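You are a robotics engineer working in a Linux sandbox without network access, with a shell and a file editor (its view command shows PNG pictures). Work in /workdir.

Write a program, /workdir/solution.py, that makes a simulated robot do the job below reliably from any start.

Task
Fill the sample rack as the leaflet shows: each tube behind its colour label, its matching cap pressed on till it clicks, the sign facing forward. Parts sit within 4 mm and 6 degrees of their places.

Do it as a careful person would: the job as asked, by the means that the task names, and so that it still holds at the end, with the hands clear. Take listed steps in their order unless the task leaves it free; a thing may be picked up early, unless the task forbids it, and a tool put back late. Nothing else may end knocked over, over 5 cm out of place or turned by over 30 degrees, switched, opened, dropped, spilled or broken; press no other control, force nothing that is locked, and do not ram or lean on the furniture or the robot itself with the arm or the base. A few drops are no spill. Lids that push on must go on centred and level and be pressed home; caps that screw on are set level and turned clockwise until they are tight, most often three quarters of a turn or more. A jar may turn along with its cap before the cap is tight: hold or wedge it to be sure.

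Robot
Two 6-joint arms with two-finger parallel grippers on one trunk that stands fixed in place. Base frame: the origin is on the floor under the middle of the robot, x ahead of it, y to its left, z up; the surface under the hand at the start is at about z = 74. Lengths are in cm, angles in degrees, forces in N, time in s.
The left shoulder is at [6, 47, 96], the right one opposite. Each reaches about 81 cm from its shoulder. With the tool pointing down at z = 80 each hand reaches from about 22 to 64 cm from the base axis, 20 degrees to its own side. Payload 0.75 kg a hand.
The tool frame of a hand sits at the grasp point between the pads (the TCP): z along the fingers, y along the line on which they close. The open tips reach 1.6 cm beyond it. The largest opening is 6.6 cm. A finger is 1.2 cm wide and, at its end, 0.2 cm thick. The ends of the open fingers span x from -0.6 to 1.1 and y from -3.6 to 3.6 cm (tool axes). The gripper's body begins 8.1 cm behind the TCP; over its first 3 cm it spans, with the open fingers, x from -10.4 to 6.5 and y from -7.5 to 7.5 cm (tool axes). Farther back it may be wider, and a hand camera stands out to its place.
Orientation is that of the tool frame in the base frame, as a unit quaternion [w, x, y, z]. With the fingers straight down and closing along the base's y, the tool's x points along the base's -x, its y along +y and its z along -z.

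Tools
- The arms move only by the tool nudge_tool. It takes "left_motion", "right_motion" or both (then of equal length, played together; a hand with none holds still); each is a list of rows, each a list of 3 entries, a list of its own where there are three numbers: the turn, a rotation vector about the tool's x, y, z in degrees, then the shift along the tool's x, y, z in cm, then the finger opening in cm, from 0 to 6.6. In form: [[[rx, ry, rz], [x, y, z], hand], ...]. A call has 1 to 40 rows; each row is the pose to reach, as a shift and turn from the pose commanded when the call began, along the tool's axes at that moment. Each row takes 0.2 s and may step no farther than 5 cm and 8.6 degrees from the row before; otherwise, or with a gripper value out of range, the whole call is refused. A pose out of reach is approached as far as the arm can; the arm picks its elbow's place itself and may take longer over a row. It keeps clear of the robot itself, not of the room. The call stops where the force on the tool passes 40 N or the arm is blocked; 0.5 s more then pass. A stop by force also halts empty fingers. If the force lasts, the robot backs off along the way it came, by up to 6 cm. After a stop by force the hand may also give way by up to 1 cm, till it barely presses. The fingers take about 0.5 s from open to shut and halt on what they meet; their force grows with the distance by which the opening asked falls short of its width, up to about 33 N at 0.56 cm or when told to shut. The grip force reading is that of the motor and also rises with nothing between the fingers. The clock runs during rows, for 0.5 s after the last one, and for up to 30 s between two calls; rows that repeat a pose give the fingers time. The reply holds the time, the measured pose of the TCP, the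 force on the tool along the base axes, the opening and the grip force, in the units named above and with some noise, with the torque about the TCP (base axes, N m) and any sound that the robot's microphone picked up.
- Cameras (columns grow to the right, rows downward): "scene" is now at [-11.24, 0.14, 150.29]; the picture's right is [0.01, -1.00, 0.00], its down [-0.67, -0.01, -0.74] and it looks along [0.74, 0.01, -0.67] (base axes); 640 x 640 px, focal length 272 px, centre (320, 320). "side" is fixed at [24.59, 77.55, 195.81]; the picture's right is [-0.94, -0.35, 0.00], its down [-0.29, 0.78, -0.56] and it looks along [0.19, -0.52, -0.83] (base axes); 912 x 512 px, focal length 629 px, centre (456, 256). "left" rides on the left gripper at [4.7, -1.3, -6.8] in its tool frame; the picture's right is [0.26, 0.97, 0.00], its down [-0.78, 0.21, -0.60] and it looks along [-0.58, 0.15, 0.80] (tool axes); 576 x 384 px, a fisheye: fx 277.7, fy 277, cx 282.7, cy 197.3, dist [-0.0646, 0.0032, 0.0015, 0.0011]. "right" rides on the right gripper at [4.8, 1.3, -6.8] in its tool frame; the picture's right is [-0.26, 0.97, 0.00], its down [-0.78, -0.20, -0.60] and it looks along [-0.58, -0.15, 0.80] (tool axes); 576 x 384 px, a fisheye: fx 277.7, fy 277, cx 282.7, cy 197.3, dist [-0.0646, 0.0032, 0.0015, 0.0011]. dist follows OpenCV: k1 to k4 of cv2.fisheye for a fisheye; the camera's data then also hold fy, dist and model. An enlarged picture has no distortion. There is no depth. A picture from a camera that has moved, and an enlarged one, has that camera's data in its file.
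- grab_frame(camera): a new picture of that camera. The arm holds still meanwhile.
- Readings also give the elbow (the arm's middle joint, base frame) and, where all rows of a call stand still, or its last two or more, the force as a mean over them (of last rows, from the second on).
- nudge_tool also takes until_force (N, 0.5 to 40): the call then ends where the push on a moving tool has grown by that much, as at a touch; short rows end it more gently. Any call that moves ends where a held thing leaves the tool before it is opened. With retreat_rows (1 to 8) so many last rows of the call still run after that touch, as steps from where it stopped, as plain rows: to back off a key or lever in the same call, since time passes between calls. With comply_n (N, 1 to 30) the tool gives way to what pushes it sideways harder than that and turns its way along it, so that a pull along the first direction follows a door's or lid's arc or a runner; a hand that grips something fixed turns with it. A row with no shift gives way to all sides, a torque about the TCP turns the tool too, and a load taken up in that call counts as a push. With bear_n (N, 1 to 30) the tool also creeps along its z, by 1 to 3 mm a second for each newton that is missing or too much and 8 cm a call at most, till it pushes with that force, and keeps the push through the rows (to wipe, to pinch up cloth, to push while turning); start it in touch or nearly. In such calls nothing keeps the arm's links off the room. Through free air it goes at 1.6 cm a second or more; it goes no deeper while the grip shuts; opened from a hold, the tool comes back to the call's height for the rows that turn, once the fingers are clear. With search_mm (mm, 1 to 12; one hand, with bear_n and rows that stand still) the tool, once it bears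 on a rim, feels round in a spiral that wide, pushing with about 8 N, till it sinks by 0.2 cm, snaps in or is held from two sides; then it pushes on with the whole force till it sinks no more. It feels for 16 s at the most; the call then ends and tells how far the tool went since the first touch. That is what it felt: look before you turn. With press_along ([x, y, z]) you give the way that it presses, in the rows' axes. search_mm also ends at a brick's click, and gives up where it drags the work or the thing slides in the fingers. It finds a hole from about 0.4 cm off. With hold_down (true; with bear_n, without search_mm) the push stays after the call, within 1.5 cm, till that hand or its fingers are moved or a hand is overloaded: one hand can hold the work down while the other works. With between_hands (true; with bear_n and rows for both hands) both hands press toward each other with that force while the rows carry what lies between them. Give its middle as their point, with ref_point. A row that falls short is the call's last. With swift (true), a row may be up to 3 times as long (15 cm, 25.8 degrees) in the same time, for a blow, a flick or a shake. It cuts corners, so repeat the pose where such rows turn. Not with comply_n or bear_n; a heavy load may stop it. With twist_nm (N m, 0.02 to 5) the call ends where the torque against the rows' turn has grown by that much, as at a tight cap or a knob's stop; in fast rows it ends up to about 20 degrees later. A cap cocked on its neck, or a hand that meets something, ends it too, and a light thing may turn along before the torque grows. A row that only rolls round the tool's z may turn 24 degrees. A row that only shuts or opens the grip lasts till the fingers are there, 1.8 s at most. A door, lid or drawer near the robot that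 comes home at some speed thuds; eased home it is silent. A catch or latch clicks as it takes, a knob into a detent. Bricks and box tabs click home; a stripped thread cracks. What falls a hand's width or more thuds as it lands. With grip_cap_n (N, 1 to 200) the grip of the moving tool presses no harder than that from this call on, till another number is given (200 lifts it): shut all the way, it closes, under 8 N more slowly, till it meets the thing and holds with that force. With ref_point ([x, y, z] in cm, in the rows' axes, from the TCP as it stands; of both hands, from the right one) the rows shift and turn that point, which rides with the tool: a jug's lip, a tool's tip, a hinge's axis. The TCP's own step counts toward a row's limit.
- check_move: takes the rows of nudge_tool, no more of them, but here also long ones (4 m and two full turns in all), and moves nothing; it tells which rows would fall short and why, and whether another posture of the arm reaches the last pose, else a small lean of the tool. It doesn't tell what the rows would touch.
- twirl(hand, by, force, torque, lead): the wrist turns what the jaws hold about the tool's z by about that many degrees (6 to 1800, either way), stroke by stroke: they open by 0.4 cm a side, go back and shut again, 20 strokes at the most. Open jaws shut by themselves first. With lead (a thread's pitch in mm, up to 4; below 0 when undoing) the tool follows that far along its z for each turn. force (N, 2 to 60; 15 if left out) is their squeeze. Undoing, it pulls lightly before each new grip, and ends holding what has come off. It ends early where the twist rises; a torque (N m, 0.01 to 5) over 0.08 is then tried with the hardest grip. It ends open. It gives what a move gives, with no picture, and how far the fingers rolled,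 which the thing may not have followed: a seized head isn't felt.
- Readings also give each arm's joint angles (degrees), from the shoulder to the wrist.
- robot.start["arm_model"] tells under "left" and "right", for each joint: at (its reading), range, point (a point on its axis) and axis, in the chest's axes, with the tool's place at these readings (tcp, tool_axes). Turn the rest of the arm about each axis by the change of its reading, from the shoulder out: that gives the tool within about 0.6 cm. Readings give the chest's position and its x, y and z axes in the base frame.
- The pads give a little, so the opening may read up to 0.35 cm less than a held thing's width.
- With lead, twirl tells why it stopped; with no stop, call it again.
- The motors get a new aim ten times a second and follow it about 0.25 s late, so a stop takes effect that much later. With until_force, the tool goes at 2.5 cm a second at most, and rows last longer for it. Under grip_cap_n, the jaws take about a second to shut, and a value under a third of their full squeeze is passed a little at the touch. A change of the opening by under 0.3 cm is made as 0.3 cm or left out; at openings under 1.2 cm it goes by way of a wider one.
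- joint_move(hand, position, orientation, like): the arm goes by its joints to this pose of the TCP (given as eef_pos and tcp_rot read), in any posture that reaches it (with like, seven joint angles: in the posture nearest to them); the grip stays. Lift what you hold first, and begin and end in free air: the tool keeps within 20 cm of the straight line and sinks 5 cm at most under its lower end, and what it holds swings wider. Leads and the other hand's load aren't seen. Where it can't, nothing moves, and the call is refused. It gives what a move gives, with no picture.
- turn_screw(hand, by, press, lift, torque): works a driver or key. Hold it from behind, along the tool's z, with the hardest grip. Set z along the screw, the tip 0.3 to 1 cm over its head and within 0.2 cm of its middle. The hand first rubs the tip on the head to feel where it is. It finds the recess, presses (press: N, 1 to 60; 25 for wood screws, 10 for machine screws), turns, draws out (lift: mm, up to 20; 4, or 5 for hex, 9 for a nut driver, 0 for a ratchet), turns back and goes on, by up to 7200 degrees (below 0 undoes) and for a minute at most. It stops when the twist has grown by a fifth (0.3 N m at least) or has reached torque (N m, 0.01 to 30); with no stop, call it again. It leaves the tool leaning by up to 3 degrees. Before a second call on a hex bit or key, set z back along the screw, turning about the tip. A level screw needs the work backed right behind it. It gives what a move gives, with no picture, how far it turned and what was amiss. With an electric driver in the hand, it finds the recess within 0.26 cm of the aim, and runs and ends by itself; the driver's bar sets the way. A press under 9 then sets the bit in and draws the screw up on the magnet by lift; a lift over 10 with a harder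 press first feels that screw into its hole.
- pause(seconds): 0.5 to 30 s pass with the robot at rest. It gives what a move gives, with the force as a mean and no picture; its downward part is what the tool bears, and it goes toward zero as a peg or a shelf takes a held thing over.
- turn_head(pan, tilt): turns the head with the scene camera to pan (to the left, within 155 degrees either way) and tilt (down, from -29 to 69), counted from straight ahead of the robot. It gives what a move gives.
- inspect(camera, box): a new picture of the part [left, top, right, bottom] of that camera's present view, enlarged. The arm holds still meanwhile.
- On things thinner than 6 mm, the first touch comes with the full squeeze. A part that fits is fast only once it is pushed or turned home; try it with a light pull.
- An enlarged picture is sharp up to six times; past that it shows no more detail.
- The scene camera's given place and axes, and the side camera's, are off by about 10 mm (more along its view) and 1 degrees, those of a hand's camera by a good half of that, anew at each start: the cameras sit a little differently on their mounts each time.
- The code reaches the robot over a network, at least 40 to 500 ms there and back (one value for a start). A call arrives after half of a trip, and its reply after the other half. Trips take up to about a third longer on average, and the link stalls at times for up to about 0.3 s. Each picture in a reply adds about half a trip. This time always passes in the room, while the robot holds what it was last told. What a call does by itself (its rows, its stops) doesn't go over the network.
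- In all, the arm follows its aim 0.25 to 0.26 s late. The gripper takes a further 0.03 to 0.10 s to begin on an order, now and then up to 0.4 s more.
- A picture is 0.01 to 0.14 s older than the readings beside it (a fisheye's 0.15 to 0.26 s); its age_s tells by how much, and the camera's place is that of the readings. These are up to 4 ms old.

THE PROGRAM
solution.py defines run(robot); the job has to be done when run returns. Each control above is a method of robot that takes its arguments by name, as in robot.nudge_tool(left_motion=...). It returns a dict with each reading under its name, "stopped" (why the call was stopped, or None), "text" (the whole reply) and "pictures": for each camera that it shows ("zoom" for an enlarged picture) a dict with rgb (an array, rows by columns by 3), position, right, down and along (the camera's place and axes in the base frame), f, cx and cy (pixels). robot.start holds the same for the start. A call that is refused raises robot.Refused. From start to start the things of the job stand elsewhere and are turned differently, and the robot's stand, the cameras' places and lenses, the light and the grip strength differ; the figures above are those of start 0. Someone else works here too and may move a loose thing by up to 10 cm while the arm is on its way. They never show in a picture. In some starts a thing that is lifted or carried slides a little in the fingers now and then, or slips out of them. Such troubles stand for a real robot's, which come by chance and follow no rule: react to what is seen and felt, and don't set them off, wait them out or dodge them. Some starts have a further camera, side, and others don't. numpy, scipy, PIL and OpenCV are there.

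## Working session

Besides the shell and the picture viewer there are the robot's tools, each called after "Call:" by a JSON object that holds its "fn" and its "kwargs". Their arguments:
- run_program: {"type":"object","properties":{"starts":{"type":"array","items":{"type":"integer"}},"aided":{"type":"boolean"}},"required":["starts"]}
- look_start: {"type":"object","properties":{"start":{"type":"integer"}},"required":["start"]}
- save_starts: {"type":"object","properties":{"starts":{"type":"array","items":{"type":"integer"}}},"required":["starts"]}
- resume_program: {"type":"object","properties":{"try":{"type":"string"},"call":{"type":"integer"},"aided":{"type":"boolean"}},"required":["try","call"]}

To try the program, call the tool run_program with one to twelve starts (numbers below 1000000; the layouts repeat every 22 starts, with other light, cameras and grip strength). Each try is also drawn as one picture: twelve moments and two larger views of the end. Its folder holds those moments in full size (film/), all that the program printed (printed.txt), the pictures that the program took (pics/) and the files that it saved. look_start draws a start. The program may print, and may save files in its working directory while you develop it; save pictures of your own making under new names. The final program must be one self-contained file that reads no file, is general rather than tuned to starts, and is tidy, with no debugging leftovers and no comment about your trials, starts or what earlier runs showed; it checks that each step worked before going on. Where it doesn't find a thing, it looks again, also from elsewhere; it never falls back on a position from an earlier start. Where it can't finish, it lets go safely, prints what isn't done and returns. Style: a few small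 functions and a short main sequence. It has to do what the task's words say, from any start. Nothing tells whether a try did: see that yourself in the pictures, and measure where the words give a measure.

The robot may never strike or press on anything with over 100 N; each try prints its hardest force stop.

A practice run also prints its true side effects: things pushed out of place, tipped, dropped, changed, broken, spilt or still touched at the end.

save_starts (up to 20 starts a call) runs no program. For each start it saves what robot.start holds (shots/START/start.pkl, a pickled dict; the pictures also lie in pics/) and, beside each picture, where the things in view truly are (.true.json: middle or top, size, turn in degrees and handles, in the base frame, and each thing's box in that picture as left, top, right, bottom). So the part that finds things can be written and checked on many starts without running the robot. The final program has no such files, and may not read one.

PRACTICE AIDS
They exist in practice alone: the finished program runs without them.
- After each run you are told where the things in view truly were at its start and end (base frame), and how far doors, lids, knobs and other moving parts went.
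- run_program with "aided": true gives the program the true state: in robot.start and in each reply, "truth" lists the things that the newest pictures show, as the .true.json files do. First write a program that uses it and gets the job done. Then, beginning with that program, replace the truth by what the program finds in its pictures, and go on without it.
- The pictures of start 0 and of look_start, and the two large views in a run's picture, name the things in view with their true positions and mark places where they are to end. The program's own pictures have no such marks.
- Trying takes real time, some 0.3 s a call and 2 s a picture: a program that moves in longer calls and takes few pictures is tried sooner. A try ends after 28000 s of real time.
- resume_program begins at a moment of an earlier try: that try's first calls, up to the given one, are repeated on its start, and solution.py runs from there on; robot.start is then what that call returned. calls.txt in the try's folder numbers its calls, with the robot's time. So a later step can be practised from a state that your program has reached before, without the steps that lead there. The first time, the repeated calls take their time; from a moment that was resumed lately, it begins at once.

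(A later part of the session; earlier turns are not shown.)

```bash
cd /workdir && ls && wc -l src/*.py && cat mk.sh rep.sh
```

```text
__pycache__
a1.py
a2.py
a3.py
a4.py
a5.py
a6.py
a7.py
all_truth.txt
b1.py
b2.py
b3.py
b4.py
b5.py
b6.py
cal.pkl
cal2.pkl
col.pkl
dev
fing.pkl
geo.py
geo2.py
ins.py
insr.py
m1.py
m10.py
m11.py
m2.py
m3.py
m4.py
m5.py
m6.py
m7.py
m8.py
m9.py
mk.sh
mont.py
obs.pkl
obs2.pkl
p0.py
p1.py
p2.py
p3.py
p4.py
p5.py
p6.py
p7.py
p8.py
picks.pkl
pics
q1.py
q10.py
q11.py
q12.py
q13.py
q14.py
q15.py
q16.py
q17.py
q18.py
q19.py
q2.py
q20.py
q21.py
q22.py
q23.py
q24.py
q25.py
q3.py
q4.py
q5.py
q6.py
q7.py
q8.py
q9.py
r1.py
r2.py
r3.py
r4.py
r5.py
r6.py
r7.py
rep.sh
res.py
runs
shots
solution.py
src
src_021
src_022
src_029
src_030
start0
sups.py
surveys.pkl
v
   76 src/a_geometry.py
  167 src/b_arm.py
  122 src/c_things.py
  152 src/d_view.py
  118 src/e_cameras.py
   54 src/f_find.py
  189 src/g_bench.py
   58 src/h_plan.py
  186 src/i_parts.py
  139 src/j_rack.py
  150 src/k_sign.py
   92 src/z_main.py
 1503 total
#!/bin/sh
cd /workdir; cat src/*.py dev/dbg.py "$@" > solution.py; python -m py_compile solution.py
#!/bin/sh
# short report of a batch
for d in /workdir/runs/$1_start*; do echo "== $(basename $d) in: $(grep -c ' in ' $d/out.txt) last: $(tail -1 $d/out.txt | cut -c1-60)"; grep '^!!\|Error' $d/out.txt | cut -c1-110 | head -${2:-8}; done
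```

```bash
cd /workdir && cat src/a_geometry.py src/b_arm.py src/c_things.py
```

```text
import itertools

import cv2
import numpy as np
from scipy.optimize import least_squares, linear_sum_assignment
from scipy.spatial.transform import Rotation

X, Y, Z = np.eye(3)


# ---------------------------------------------------------------- frames

def turn(axis, degrees):
    return cv2.Rodrigues(np.radians(degrees) * np.asarray(axis, float))[0]


def frame(rotation=np.eye(3), position=(0, 0, 0)):
    pose = np.eye(4)
    pose[:3, :3], pose[:3, 3] = rotation, position
    return pose


def shift(vector):
    return frame(position=vector)


def inverse(pose):
    return frame(pose[:3, :3].T, -pose[:3, :3].T @ pose[:3, 3])


def apply(pose, points):
    return np.asarray(points) @ pose[:3, :3].T + pose[:3, 3]


def twist(vector):
    """The pose for a rotation vector (degrees) followed by a shift (cm)."""
    return frame(turn(vector[:3], 1), vector[3:6])


def untwist(pose):
    return np.r_[Rotation.from_matrix(pose[:3, :3]).as_rotvec(degrees=True), pose[:3, 3]]


def norm(vectors):
    return np.linalg.norm(vectors, axis=-1)


def unit(vectors):
    return vectors / (norm(vectors)[..., None] + 1e-12)


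def wrap(degrees):
    return (degrees + 180) % 360 - 180


def bearing(vector):
    return np.degrees(np.arctan2(vector[1], vector[0]))


def angle(a, b):
    return np.degrees(np.arccos(np.clip(unit(a) @ unit(b), -1, 1)))


def swing(a, b):
    """The shortest rotation that takes direction a to direction b."""
    return turn(unit(np.cross(a, b)), angle(a, b))


def between(start, end, share):
    step = untwist(inverse(start) @ end)
    return start @ twist(step * share)


def leaning(azimuth, tilt):
    """Tool axes with the fingers leaning from straight down toward an azimuth."""
    return turn(Z, azimuth) @ turn(Y, 180 - tilt)


# ---------------------------------------------------------------- arms

UPPER_ARM, FOREARM, HAND, ELBOW_BEND, LONGEST = 30.58, 30.0, 19.97, 11.22, 60.0
JOINT_LOW = np.array([-170, -98, 20, -165, 5, -168])
JOINT_HIGH = np.array([170, 68.5, 165, 165, 120, 168])
JOINT_PLAY = np.array([[-0.1, -0.6, -0.7, -0.1, -0.3, -0.1], [0.1, 0.55, -0.1, 0.1, 0.1, 0.1]])
SHOULDER_LOAD = np.outer([-0.044, -0.016], [0, 1, 0, 0, 0, 0])


class Mishap(Exception):
    """A step went wrong."""


class Arm:
    """One arm. Poses are true ones: the joint readings plus the calibrated offsets."""

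    def __init__(self, robot, side):
        self.robot, self.side = robot, side
        self.sign = 1 if side == "left" else -1
        self.shoulder = np.array([6, 47.0 * self.sign, 96])
        self.offset = np.zeros(6)
        self.play, self.snapped, self.adrift = JOINT_PLAY.copy(), False, True
        self.read(robot.start)
        self.aim, self.opening = self.joints.copy(), 6.6

    def forward(self, q):
        base = turn(Z, -self.sign * q[0])
        fore = base @ turn(Y, q[1] + q[2])
        tool = fore @ turn(Z, -self.sign * q[3]) @ turn(Y, q[4]) @ turn(Z, -self.sign * q[5])
        elbow = self.shoulder + UPPER_ARM * (base @ turn(Y, q[1] + ELBOW_BEND))[:, 2]
        return frame(tool, elbow + FOREARM * fore[:, 2] + HAND * tool[:, 2])

    def solve(self, pose):
        """Joint angles for a pose, with the elbow up and the wrist bent down."""
        wrist = pose[:3, 3] - HAND * pose[:3, 2] - self.shoulder
        span, azimuth = norm(wrist), bearing(wrist)
        cosines = [(UPPER_ARM ** 2 + span ** 2 - FOREARM ** 2) / (2 * UPPER_ARM * span),
                   (span ** 2 - UPPER_ARM ** 2 - FOREARM ** 2) / (2 * UPPER_ARM * FOREARM)]
        lift, bend = np.degrees(np.arccos(np.clip(cosines, -1, 1)))
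        upper = angle(wrist, Z) - lift
        rest = (turn(Z, azimuth) @ turn(Y, upper + bend)).T @ pose[:3, :3]
        return np.array([-self.sign * azimuth, upper - ELBOW_BEND, bend + ELBOW_BEND,
                         -self.sign * bearing(rest[:, 2]), angle(rest[:, 2], Z),
                         -self.sign * bearing(rest[2] * [-1, 1, 0])])

    def margin(self, pose):
        """Degrees between the joints at a pose and their limits; negative where out of reach."""
        q = self.solve(pose)
        return min((q - JOINT_LOW).min(), (JOINT_HIGH - q).min())

    def drawn_in(self, pose):
        """A pose shifted toward the shoulder as far as needed to be in reach."""
        wrist = pose[:3, 3] - HAND * pose[:3, 2] - self.shoulder
        excess = norm(wrist[:2]) - np.sqrt(max(LONGEST ** 2 - wrist[2] ** 2, 0))
        return shift(-max(excess, 0) * unit(wrist * (X + Y))) @ pose

    def read(self, reply):
        self.joints = np.delete(reply[self.side + "_joint angles"], 2)
        self.width = reply[self.side + "_gripper_width"]
        self.snapped |= "snap" in reply["text"]
        self.reply = reply

    @property
    def pose(self):
        return self.forward(self.joints + self.offset)

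    def slack(self, q):
        """How far the command lies from each joint as it creeps down (row 0) or up (row 1)."""
        reach = UPPER_ARM * np.sin(np.radians(q[1] + ELBOW_BEND)) + FOREARM * np.sin(np.radians(q[1] + q[2]))
        return self.play + reach * SHOULDER_LOAD

    def lead(self, path):
        """Joint commands along a path of true angles, and the way each joint turns last."""
        aims, last, way = [], self.joints, np.zeros(6)
        for q in np.array(path) - self.offset:
            way = np.where(abs(q - last) > 0.08, np.sign(q - last), way)
            ahead = np.choose(way > 0, self.slack(q))
            aims += [np.where(way == 0, self.aim, angles + ahead) for angles in ([q] if aims else [last, q])]
            last = np.where(abs(q - last) > 0.08, q, last)
        return aims, way

    def follow(self, path, free=True):
        """Follows a path of true joint angles; in free air it also learns the joints' play."""
        aims, way = self.lead(path)
        self.send(aims + aims[-1:])
        if free and self.reply["stopped"]:
            raise Mishap(f"the {self.side} arm {self.reply['stopped']}")
        surplus = self.aim - self.joints - self.slack(self.joints)
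        self.adrift |= free and abs(surplus).max() > 2
        if free and not self.adrift:
            self.play += 0.5 * np.clip(surplus, -1, 1) * [way < 0, way > 0]
            self.play = np.clip(self.play, JOINT_PLAY - 0.7, JOINT_PLAY + 0.7)
            self.play += np.maximum(self.play[0] - self.play[1], 0) * [way > 0, way < 0] * [[-1], [1]]
        return self.reply

    def rows(self, aims):
        origin = inverse(self.forward(self.aim))
        steps = [untwist(origin @ self.forward(q)) for q in aims]
        return [[step[:3].tolist(), step[3:].tolist(), float(self.opening)] for step in steps]

    def send(self, aims, **options):
        """Plays joint commands, cut into rows and calls of allowed length."""
        fine = []
        for start, end in zip([self.aim] + list(aims), aims):
            for count in itertools.count(1):
                piece = np.linspace(start, end, count + 1)
                poses = [self.forward(q) for q in piece]
                steps = np.array([untwist(inverse(a) @ b) for a, b in zip(poses, poses[1:])])
                if norm(steps[:, :3]).max() < 7.5 and norm(steps[:, 3:]).max() < 4.5:
                    break
            fine += list(piece[1:])
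        for first in range(0, len(fine), 40):
            part = fine[first:first + 40]
            self.read(self.robot.nudge_tool(**{self.side + "_motion": self.rows(part)}, **options))
            self.aim = part[-1]
            if self.reply["stopped"]:
                self.aim, self.adrift = self.joints + self.slack(self.joints).mean(0), True
                break
        return self.reply

    def line(self, goal, step=3.0):
        start = self.pose
        change = untwist(inverse(start) @ goal)
        count = int(max(norm(change[:3]) / 2, norm(change[3:])) / step) + 1
        return [self.solve(between(start, goal, (i + 1) / count)) for i in range(count)]

    def move(self, goal, step=3.0, free=True):
        return self.follow(self.line(goal, step), free)

    def travel(self, goal):
        return self.follow([self.solve(goal)])

    def anchor(self):
        """Makes the commanded pose known again by commanding the present one outright."""
        self.aim = self.joints + self.slack(self.joints).mean(0)
        pose = self.forward(self.aim)
        x, y, z, w = Rotation.from_matrix(pose[:3, :3]).as_quat()
        self.read(self.robot.joint_move(hand=self.side, position=pose[:3, 3].tolist(),
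                                        orientation=[w, x, y, z], like=np.insert(self.aim, 2, 0).tolist()))
        self.adrift = False

    def settle(self, goal, point=(0, 0, 0), within=0.12, tries=5):
        """Brings a point that rides with the tool to where it lies at the goal pose."""
        for _ in range(tries):
            miss = apply(goal, point) - apply(self.pose, point)
            if norm(miss * [1, 1, 0.4]) < within and angle(goal[:3, 2], self.pose[:3, 2]) < 0.8:
                return True
            self.move(goal)
        return False

    def softness(self):
        """How much farther than at short reach the command must lie beyond a touch to press as hard."""
        return max(norm((self.pose[:3, 3] - self.shoulder)[:2]) / 42, 1) ** 2

    def push(self, goal, rows=2):
        """Against a load: adds to the command what the tool still lacks of a goal."""
        aim = self.aim + self.solve(goal) - self.offset - self.joints
        return self.send([*np.linspace(self.aim, aim, rows + 1)[1:], aim])

    def relax(self):
        return self.send([self.joints + self.slack(self.joints).mean(0)] * 2)

    def grip(self, opening, **options):
        self.opening = opening
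        return self.send([self.aim] * 3, **options)


# ---------------------------------------------------------------- the things and their outlines

TABLE = 74.0
COLOURS = ["green", "pink", "orange", "purple", "black", "red", "blue", "yellow"]
ORANGE, BLACK = COLOURS.index("orange"), COLOURS.index("black")
WOOD, DARK, LIGHT, BARE, VIVID_ORANGE, DIM, BLUISH = len(COLOURS) + np.arange(7)

# The rack's frame: x to the right, y to the back, z up from the table. Back row first.
RACK_PROFILE = np.array([(0, -7.3, 0), (0, -7.3, 3.6), (0, -1.3, 3.6), (0, -1.3, 6.8),
                         (0, 5.4, 6.8), (0, 5.4, 11.8), (0, 7.3, 11.8), (0, 7.3, 0)])
RACK_BLOCKS = np.array([[(-15, y, 0), (15, 7.3, z)] for _, y, z in RACK_PROFILE[1:6:2]])
HOLES = np.array([(x + 6.5 * i, y, z) for x, y, z in ((-8.125, 1.9, 6.8), (-11.375, -4.5, 3.6)) for i in range(4)])
LABELS = np.array([(x, -1.3, 5.4) if z > 5 else (x, -7.3, 2.2) for x, _, z in HOLES])
HOLE_RADIUS = 1.39
FINGER_CORNERS = np.array([(-0.08, 0, 1.5), (-1.68, 0.45, -3), (0.89, 0.19, 1.51), (1.52, 1.49, -1.5)])
SHAPES = {"tube": [(0.15, 9.0, 1.15)], "cap": [(0, 1.35, 1.6), (1.35, 1.9, 1.15)]}
SEAT_HEIGHTS, SEAT_DEPTHS = {"tube": -2.6, "cap": 5.8}, {"tube": 2.6, "cap": 1.1}
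SLOT, SLOT_HALF, SLOT_DEPTH = np.array([0, 6.35, 11.8]), np.array([10.15, 0.35, 0]), 1.8


def edge(start, end, inward, layer, count=None):
    """Rows of a point, its edge's direction, the way inward, and the picture layer that is high there."""
    start, end = np.array(start, float), np.array(end, float)
    count = count or int(norm(end - start) / 0.6) + 1
    points = start + np.outer((np.arange(count) + 0.5) / count, end - start)
    return np.c_[points, np.tile(np.r_[unit(end - start), unit(np.array(inward)), layer], (count, 1))]


def arc(centre, radius, layer, first=0, last=360, count=28):
    angles = np.radians(first + (np.arange(count) + 0.5) / count * (last - first))
    outward = np.c_[np.cos(angles), np.sin(angles), 0 * angles]
    return np.c_[centre + radius * outward, np.cross(Z, outward), -outward, np.full(count, layer)]


def rectangle(centre, across, up, layer):
    return np.vstack([edge(centre + a - b, centre + a + b, -a, layer)
                      for a, b in ((across, up), (-across, up), (up, across), (-up, across))])


def crosses(blocks, starts, ends):
    """Which straight lines pass through any of these boxes."""
    limits = (blocks[:, :, None] + [[[0.03]], [[-0.03]]] - starts) / (ends - starts + 1e-9)
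    return (limits.min(1).max(2).clip(0) < limits.max(1).min(2).clip(None, 1)).any(0)


def rack_outline(eye):
    faces, rims, marks = [-Y, Z, -Y, Z, -Y, Z, Y], [], []
    for i, (start, end) in enumerate(zip(RACK_PROFILE, RACK_PROFILE[1:])):
        sides = [(start + 15 * side, end + 15 * side, side) for side in (X, -X)]
        for a, b, other in sides + [(end - 15 * X, end + 15 * X, faces[(i + 1) % 7])] * (i in (0, 2, 4, 5)):
            if (eye - a) @ faces[i] * ((eye - a) @ other) < 0:
                rims.append(edge(a, b, -faces[i] - other, WOOD))
    rims = np.vstack(rims)
    outside = rims[:, :3] - 0.15 * rims[:, 6:9]
    rims = rims[~crosses(RACK_BLOCKS, outside, 2 * outside - eye)]
    for hole, label in zip(HOLES, LABELS):
        marks += [arc(hole, HOLE_RADIUS, DARK)] * int(angle(eye - hole, Z) < 78)
        marks += [rectangle(label, 1.83 * X, 1.2 * Z, LIGHT)] * int(angle(eye - label, -Y) < 78)
    edges = np.vstack([rims, rectangle(SLOT, SLOT_HALF * X, SLOT_HALF * Y, DARK)] + marks)
    return edges[~crosses(RACK_BLOCKS, edges[:, :3], eye)]


def finger_outline(opening):
    low, inner_root, high, outer_root = FINGER_CORNERS + opening / 2 * Y
    edges = np.vstack([edge(low, inner_root, X + Y, DIM, 24), edge(high, outer_root, -X - Y, DIM, 20),
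                       edge(low + X, low, Y - Z, DIM, 4)])
    return np.vstack([edges, edges * [1, -1, 1, 1, -1, 1, 1, -1, 1, 1]])


def sign_outline(eye):
    """The blue band along the top of the printed face."""
    return rectangle(np.array([0, -0.25, 7.42]), 10 * X, 2.08 * Z, BLUISH)


def lattice(block, step):
    """Points that fill a box."""
    axes = [np.linspace(low, high, int(np.ceil((high - low) / step)) + 1) for low, high in np.transpose(block)]
    return np.stack(np.meshgrid(*axes), -1).reshape(-1, 3)


class Thing:
    """Boxes in a frame that sits in the middle of the thing's underside, each grown sideways by a radius."""

    def __init__(self, name, blocks, radius=0.0):
        self.name, self.blocks, self.radius = name, np.array(blocks, float), radius
        self.pose, self.done = None, False

    def hull(self, step=99):
        grown = self.blocks + np.outer([-1, 1], X + Y) * self.radius
        return np.vstack([lattice(block, step) for block in grown])

    def distance(self, points):
        local = apply(inverse(self.pose), points)
        outside = np.maximum(self.blocks[:, None, 0] - local, local - self.blocks[:, None, 1])
        return np.maximum(norm(outside[..., :2].clip(0)) - self.radius, outside[..., 2]).min(0)


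class Part(Thing):
    """A tube or a cap; its seat is where it belongs in the rack's frame."""

    def __init__(self, colour, kind):
        self.layer, self.kind, self.seat, self.doubts = COLOURS.index(colour), kind, None, []
        radius, self.height = (1.35, 9.5) if kind == "tube" else (1.6, 1.9)
        super().__init__(f"{colour} {kind}", [[(0, 0, 0), (0, 0, self.height)]], radius)

    def outline(self, eye):
        """The silhouette of its coloured cylinders."""
        pieces = []
        for low, high, radius in SHAPES[self.kind]:
            pieces += [arc(z * Z, radius, self.layer) for z in (low, high)]
            aside = np.degrees(np.arccos(min(radius / (norm(eye[:2]) + 1e-6), 1)))
            for outward in (turn(Z, bearing(eye) + way * aside) @ X for way in (-1, 1)):
                pieces.append(edge(radius * outward + low * Z, radius * outward + high * Z, -outward, self.layer))
        edges = np.vstack(pieces)
        rays = edges[:, :3] - eye
        nearest, free = -rays[:, :2] @ eye[:2] / (norm(rays[:, :2]) ** 2 + 1e-9), True
        for low, high, radius in SHAPES[self.kind]:
            shares = np.sort((np.array([[low], [high]]) - eye[2]) / (rays[:, 2] + 1e-9), 0)
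            free &= norm(eye[:2] + np.clip(nearest, *shares)[:, None] * rays[:, :2]) > radius - 0.005
        return edges[free]
```

```bash
cd /workdir && cat src/d_view.py src/e_cameras.py src/f_find.py
```

```text
# ---------------------------------------------------------------- pictures

TABLE_GRID = np.array([(x, y, TABLE) for x in np.arange(24, 72, 1.5) for y in np.arange(-48, 49, 1.5)])
HUES = [(120, 25, 0.3), (-24, 14, 0.33), (19, 8, 0.6), (-86, 18, 0.28),
        (0, 1, 1), (0, 6.5, 0.5), (-134, 14, 0.42), (50, 10, 0.6)]
CONTRASTS = np.array([[0.2, -0.4, -1], [-0.5, -0.35, -0.15], [0, 0.4, 0.6]])


def ramp(values, low, high):
    return np.clip((values - low) / (high - low), 0, 1)


def picture_layers(rgb):
    """For a picture balanced on the table: the share of each of the COLOURS, then the layers from WOOD to BLUISH."""
    hue, saturation, value = cv2.split(cv2.cvtColor(rgb, cv2.COLOR_RGB2HSV))
    layers = [ramp(abs(wrap(hue - middle)), 1.4 * width, width) * ramp(saturation, 0, full)
              for middle, width, full in HUES]
    layers[ORANGE] *= ramp(hue - 8 * value, 20, 16)
    layers[BLACK] = ramp(value, 0.75, 0.2) * ramp(saturation, 0.26, 0.16)
    contrasts = np.float32(rgb @ CONTRASTS.T) / (blur(rgb.mean(2), 3)[..., None] + 0.06)
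    bare = ramp(value, 0.55, 0.7) * ramp(saturation, 0.13, 0.08)
    vivid = layers[ORANGE] * ramp(saturation * value, 0.15, 0.7)
    bluish = ramp(abs(wrap(hue + 125)), 63, 45) * ramp(saturation, 0, 0.3)
    return [*layers, *cv2.split(contrasts), bare, vivid, ramp(value, 0.75, 0.35), bluish]


def camera_pose(picture):
    axes = np.array([picture["right"], picture["down"], picture["along"]]).T
    return frame(Rotation.from_matrix(axes).as_matrix(), picture["position"])


def blur(image, sigma):
    return cv2.GaussianBlur(image, (0, 0), sigma)


def sample(image, pixels):
    flat = np.float32(pixels).reshape(-1, 2)
    padded = np.resize(flat, (len(flat) // 512 + 1, 512, 2))
    values = cv2.remap(image, padded, None, cv2.INTER_LINEAR, borderMode=cv2.BORDER_REPLICATE)
    return values.reshape(-1, *image.shape[2:])[:len(flat)].reshape(pixels.shape[:-1] + image.shape[2:])


class View:
    """An enlarged picture, its camera's true pose, and the hand that stands in it, if any."""

    def __init__(self, picture, pose, white=None, hand=None, opening=0):
        self.pose, self.hand, self.opening = pose, hand, opening
        self.focal, self.centre = picture["f"], np.array([picture["cx"], picture["cy"]]) - 0.5
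        self.size = np.array(picture["rgb"].shape[1::-1])
        rgb = blur(np.float32(picture["rgb"]), 0.7)
        self.white = self.table_colour(rgb) if white is None else white
        self.rgb = rgb / self.white
        self.layers = picture_layers(self.rgb)

    def table_colour(self, rgb):
        colours = sample(rgb, self.pixels(TABLE_GRID[self.sees(TABLE_GRID)]))
        ranked = colours[np.argsort(colours.min(1))]
        return np.median(ranked[int(0.5 * len(ranked)):int(0.85 * len(ranked))], 0)

    @property
    def eye(self):
        return self.pose[:3, 3]

    def pixels(self, points):
        local = apply(inverse(self.pose), points)
        return local[..., :2] / np.maximum(local[..., 2:], 1e-3) * self.focal + self.centre

    def sees(self, points, border=2):
        """Which points lie in the picture and not behind a finger."""
        pixels = self.pixels(points)
        seen = ((pixels > border) & (pixels < self.size - 1 - border)).all(-1)
        if self.hand is not None:
            eye = apply(inverse(self.hand), self.eye)
            ray = apply(inverse(self.hand), points) - eye
            for x, tip in ((1.3, 1.0), (0.9, 1.9), (-0.4, 1.8), (-0.9, -0.5)):
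                share = (x - eye[0]) / np.minimum(ray[..., 0], -1e-6)
                y, z = eye[1] + share * ray[..., 1], eye[2] + share * ray[..., 2]
                seen &= (share > 1) | (z > tip) | (abs(y) < self.opening / 2 - 0.15)
        return seen

    def trace(self, outline, pose, border):
        """The visible edges of an outline at a pose, with their pixels and inward normals."""
        edges = outline(apply(inverse(pose), self.eye))
        edges = edges[self.sees(apply(pose, edges[:, :3]), border)]
        pixels, ahead, inside = (self.pixels(apply(pose, edges[:, :3] + 0.01 * step))
                                 for step in (0, edges[:, 3:6], edges[:, 6:9]))
        normals = unit(ahead - pixels)[:, ::-1] * [-1, 1]
        return edges, pixels, normals * np.sign((normals * (inside - pixels)).sum(1))[:, None]

    def profiles(self, edges, pixels, normals, steps):
        """Each edge's layer along its normal."""
        spots = pixels[:, None] + steps[:, None] * normals[:, None]
        values = np.zeros(spots.shape[:2])
        for layer in set(edges[:, 9]):
            rows, image = edges[:, 9] == layer, self.layers[int(layer)]
            values[rows] = np.mean([sample(image, spots[rows] + aside * normals[rows, None, ::-1] * [-1, 1])
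                                    for aside in (-1, 0, 1)], 0)
        return values

    def match(self, outline, pose, pivot, reach, grain):
        """For each edge point: how many grains off the picture's edge lies, how clear it is, how a twist moves it."""
        edges, pixels, normals = self.trace(outline, pose, grain * (reach + 2))
        steps = np.arange(-reach - 1.5, reach + 1.6, 0.5)
        values = self.profiles(edges, pixels, grain * normals, steps)
        rise, steps = values[:, 4:] - values[:, :-4], steps[2:-2]
        best = np.argmax(np.minimum(rise, 0.6 + 0.2 * rise) * (1 - 0.3 * (steps / reach) ** 2), 1)
        best = best.clip(1, len(steps) - 2)
        before, peak, after = (rise[np.arange(len(rise)), best + i] for i in (-1, 0, 1))
        offsets = steps[best] + np.clip((before - after) / np.minimum(before - 2 * peak + after, -1e-6), -1, 1) / 4
        points = apply(inverse(pivot) @ pose, edges[:, :3])
        slopes = [((self.pixels(apply(pivot @ twist(1e-3 * way), points)) - pixels) * normals).sum(1) * 1e3
                  for way in np.eye(6)]
        return np.c_[offsets, np.clip(peak / 0.3 - 0.3, 0, 1), np.transpose(slopes) / grain]


def fit(views, outline, guess, spread, pivot=np.eye(4), reaches=(10, 6, 4, 3, 2, 2), grain=1):
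    """Moves a pose till its outline lies on the pictures' edges; `spread` is how far it may twist about `pivot`.

    Gives the pose, the share of the outline that was found, and the twist's information matrix.
    """
    prior, total = np.diag(1 / (np.array(spread, float) + 1e-4) ** 2), np.zeros(6)
    for reach in reaches:
        place = guess @ pivot @ twist(total)
        found = np.vstack([view.match(outline, place @ inverse(pivot), place, reach, grain) for view in views])
        offsets, clear, slopes, step = found[:, 0], found[:, 1], found[:, 2:], np.zeros(6)
        for width in np.maximum(reach / np.arange(2, 7), 0.5):
            weights = clear / (1 + ((offsets - slopes @ step) / width) ** 2) ** 2
            information = slopes.T @ (slopes * weights[:, None])
            step = np.linalg.solve(information + prior, slopes.T @ (weights * offsets) - prior @ total)
        total = untwist(twist(total) @ twist(step))
    support = np.sum((clear > 0.3) & (abs(offsets - slopes @ step) < reach / 2)) / max(len(found), 20)
    return guess @ pivot @ twist(total) @ inverse(pivot), support, information


def align(view, outline, guess, pivot, ranges, sigma):
    """Among a grid of twists about `pivot`, the best score of an outline on the picture's edges, and its pose."""
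    edges, _, normals = view.trace(outline, guess, -20)
    twists = np.stack(np.meshgrid(*ranges), -1).reshape(-1, 6).astype(float)
    rotations = Rotation.from_rotvec(twists[:, :3], degrees=True).as_matrix()
    points = apply(inverse(pivot), edges[:, :3]) @ rotations.transpose(0, 2, 1) + twists[:, None, 3:]
    pixels, scores = view.pixels(apply(guess @ pivot, points)), np.zeros(len(twists))
    for layer in set(edges[:, 9]):
        rows, image = edges[:, 9] == layer, blur(view.layers[int(layer)], sigma)
        inner, outer = (sample(image, pixels[:, rows] + way * normals[rows]) for way in (sigma, -sigma))
        scores += np.clip(inner - outer, -0.15, 0.4).sum(1)
    return scores.max(), guess @ pivot @ twist(twists[scores.argmax()]) @ inverse(pivot)


def span(limit, step):
    return step * np.arange(-round(limit / step), round(limit / step) + 1)


# ---------------------------------------------------------------- cameras and their calibration

WIDE, CLOSE, FINGERS = [90, 0, 490, 240], [150, 20, 430, 300], [90, 40, 490, 380]
HAND_BLOCKS = [[(-10.4, -7.5, -11), (6.5, 7.5, -8.1)], [(-4.5, -4.5, -24), (4.5, 4.5, -13)]]
OFFSET_SPREAD = np.array([1.5, 0.3, 0.3, 3, 2, 2.5])
SIGHTING_NOISE = np.array([0.1, 0.1, 0.1, 0.05, 0.05, 0.05])


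def swivel(view, rack, degrees):
    """The rack's pose, turned about the camera by up to some degrees to where the view shows it."""
    turns = span(degrees, degrees / 13)
    return align(view, rack_outline, rack, inverse(rack) @ view.pose, [turns, turns, 2 * turns[9:18], 0, 0, 0], 1.5)[1]


class Hand(Arm):
    """An arm with its camera."""

    def __init__(self, robot, side):
        super().__init__(robot, side)
        self.mount = self.nominal_mount = inverse(self.pose) @ camera_pose(robot.start["pictures"][side])
        self.white, self.sightings = None, []
        self.load, self.hold, self.first_hold = None, None, None
        camera = self.mount[:3, 3] + np.outer([-1.7, 1.7], X + Y + Z)
        self.body = np.vstack([lattice(block, 2.2) for block in HAND_BLOCKS + [camera]])

    def points(self, opening):
        """The hand's bulk in the tool frame."""
        depths = np.arange(0, 9.1, 0.75)
        finger = np.array([(x, opening / 2 + y, 1.5 - s) for s in depths for y in (0, 0.2 + 0.44 * s)
                           for x in np.linspace(-0.08 - 0.36 * s, 0.89 + 0.21 * s, 3)])
        return np.vstack([self.body, finger, finger * [1, -1, 1]])

    def look(self, box=WIDE):
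        picture = self.robot.inspect(camera=self.side, box=box)["pictures"]["zoom"]
        self.joints = self.solve(camera_pose(picture) @ inverse(self.nominal_mount))
        view = View(picture, self.pose @ self.mount, self.white, self.pose, self.width)
        self.white = view.white
        return view

    def find_mount(self):
        """Finds the camera's true place on the hand from the outline of the fingers."""
        for y, tilt in ((33, -20), (22, -12), (42, -5)):
            self.travel(frame(leaning(0, tilt), [30, self.sign * y, 100]))
            view = self.look(FINGERS)
            view.hand, edges = None, finger_outline(self.width)
            ranges = [0, 0, 0, span(1, 0.1), span(1.2, 0.1), span(2.1, 0.15)]
            guess = align(view, lambda eye: edges, self.pose, np.eye(4), ranges, 2)[1]
            tool, support, _ = fit([view], lambda eye: edges, guess, np.ones(6))
            if support > 0.9:
                self.mount = inverse(tool) @ view.pose
                return
        raise Mishap(f"the {self.side} camera does not show the fingers clearly")

    def viewpoints(self, target, count):
        """Poses above the table that look at a target from postures as unlike as possible."""
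        poses = []
        for x, y, z, aside in itertools.product((26, 34, 42, 50), (0, 12, 24, 36), (95, 104), (-25, 0, 25)):
            place = np.array([x, self.sign * y, z])
            sight = target - place
            pose = frame(leaning(bearing(sight), min(angle(sight, -Z) - 12, 42)) @ turn(Z, aside), place)
            if self.margin(pose) > 5 and 20 < norm(sight) < 42 and abs(self.solve(pose)[3:]).max() < 100:
                poses.append(pose)
        joints, chosen = np.array([self.solve(pose) for pose in poses]), [0]
        while len(chosen) < count:
            chosen.append(norm((joints[:, None] - joints[chosen]) / joints.std(0)).min(1).argmax())
        return [poses[i] for i in sorted(chosen, key=lambda i: joints[i, 0])]

    def sight(self, rack, station):
        """Looks at the rack and notes its pose in the camera beside the joint readings."""
        view = self.look()
        guess = swivel(view, rack, 9)
        pose, support, information = fit([view], rack_outline, guess, [5, 5, 5, 3, 3, 3], reaches=(12, 8, 5, 3, 2, 2))
        if support > 0.7:
            scatter = np.linalg.cholesky(np.linalg.inv(information) + np.diag(SIGHTING_NOISE ** 2))
            self.sightings.append((station, self.joints, inverse(view.pose) @ pose, np.linalg.inv(scatter)))


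def calibrate(hands, stations):
    """Sets the joint offsets that make all sightings agree, and gives the rack's pose at each station."""
    def racks(x):
        return [rack @ twist(np.r_[0, 0, change, 0]) for rack, change in zip(stations, x[12:].reshape(-1, 3))]

    def errors(x):
        poses, offsets = racks(x), x[:12].reshape(2, 6)
        return np.concatenate([(offsets / OFFSET_SPREAD).ravel(), x[12:] / 10] + [
            weight @ untwist(inverse(hand.forward(joints + offset) @ hand.mount @ seen) @ poses[station])
            for hand, offset in zip(hands, offsets) for station, joints, seen, weight in hand.sightings])

    best = least_squares(errors, np.zeros(12 + 3 * len(stations)), loss="soft_l1", ftol=1e-5).x
    hands[0].offset, hands[1].offset = best[:12].reshape(2, 6)
    return racks(best)


class Head:
    """The scene camera."""

    def __init__(self, robot):
        self.robot, self.correction, self.white = robot, np.eye(4), None
        robot.turn_head(pan=0, tilt=48)
        self.whole = robot.grab_frame(camera="scene")["pictures"]["scene"]

    def look(self, target, radius):
        local = apply(inverse(self.correction @ camera_pose(self.whole)), target)
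        middle = local[:2] / local[2] * self.whole["f"] + [self.whole["cx"], self.whole["cy"]]
        half = radius / local[2] * self.whole["f"]
        box = np.clip(np.r_[middle - half, middle + half], 0, len(self.whole["rgb"])).astype(int).tolist()
        picture = self.robot.inspect(camera="scene", box=box)["pictures"]["zoom"]
        view = View(picture, self.correction @ camera_pose(picture), self.white)
        self.white = view.white
        return view

    def adjust(self, view, seen, rack):
        """Corrects the camera's pose from a view that shows the rack near `seen`, while it truly stands at `rack`."""
        seen = swivel(view, seen, 2.6)
        seen = fit([view], rack_outline, seen, [1, 1, 1, 1, 1, 1.5], inverse(seen) @ view.pose)[0]
        self.correction = rack @ inverse(seen) @ self.correction


# ---------------------------------------------------------------- finding things

ON_TABLE = [0, 0, 10, 3, 3, 0]


def search_table(view, outline, centre, extent, yaws, height_error=0):
    """The pose on the table, around a centre, at which an outline is best found, and the share found."""
    scale = view.focal / norm(view.eye - centre)
    ranges = [0, 0, 0, span(extent[0], 1.2), span(extent[1], 1.2), 0]
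    found = [align(view, outline, frame(turn(Z, yaw), centre), frame(turn(Z, -yaw)), ranges, 0.6 * scale)
             for yaw in yaws]
    reaches = (int(1.5 * scale), int(scale), 5, 3, 2, 2)
    fits = [fit([view], outline, pose, [1, 1, 10, 3, 3, height_error], reaches=reaches)[:2]
            for _, pose in sorted(found, key=lambda pair: -pair[0])[:3]]
    pose, support = max(fits, key=lambda pair: pair[1])
    return frame(turn(Z, bearing(pose[:3, 0])), [*pose[:2, 3], centre[2]]), support


def probes(view, part, middles, axis):
    """Pixels inside and just outside a part's silhouette, were it at each of these places; -9 where unseen."""
    rays = unit(middles - view.eye)
    aside = unit(np.cross(axis, rays))
    upward, end = np.cross(rays, aside), part.radius * abs(rays @ axis)[:, None]
    inside = [(0.4 * i * part.radius, j, 0) for i in (-1, 1) for j in (-0.7, -0.35, 0, 0.35, 0.7)]
    outside = [(i * (part.radius + 0.7), j, 0) for i in (-1, 1) for j in (-0.5, 0, 0.5)] + [(0, -1, -0.7), (0, 1, 0.7)]
    points = np.array([middles + i * aside + j * part.height / 2 * axis + (j * end + beyond) * upward
                       for i, j, beyond in inside + outside])
    return np.where(view.sees(points)[..., None], view.pixels(points), -9)


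def blot(view, image, points):
    """Blanks what some points span in a view."""
    if apply(inverse(view.pose), points)[:, 2].min() > 1:
        cv2.fillConvexPoly(image, cv2.convexHull(np.int32(view.pixels(points).clip(-5000, 5000))), 0)


def closed(image, size):
    return cv2.morphologyEx(image, cv2.MORPH_CLOSE, np.ones((size, size)))


def evidence(view, part, pixels, others):
    """How well the probes show the part's colour inside only; `others` are point sets that hide or mimic it."""
    colour = ramp(view.layers[part.layer], 0.25, 0.65)
    if part.layer == BLACK:
        value = view.rgb.max(2)
        colour = np.minimum(colour, ramp(value / (closed(value, 45) + 1e-3), 0.6, 0.35))
    colour = closed(colour, 5)
    for points in others:
        blot(view, colour, points)
    seen, shown = pixels[..., 0] > 0, sample(colour, pixels)
    inside = ((shown[:10] - sample(view.layers[BARE] * (1 - colour), pixels[:10])) * seen[:10]).mean(0)
    return inside - 1.5 * (shown[10:] * seen[10:]).mean(0)
```

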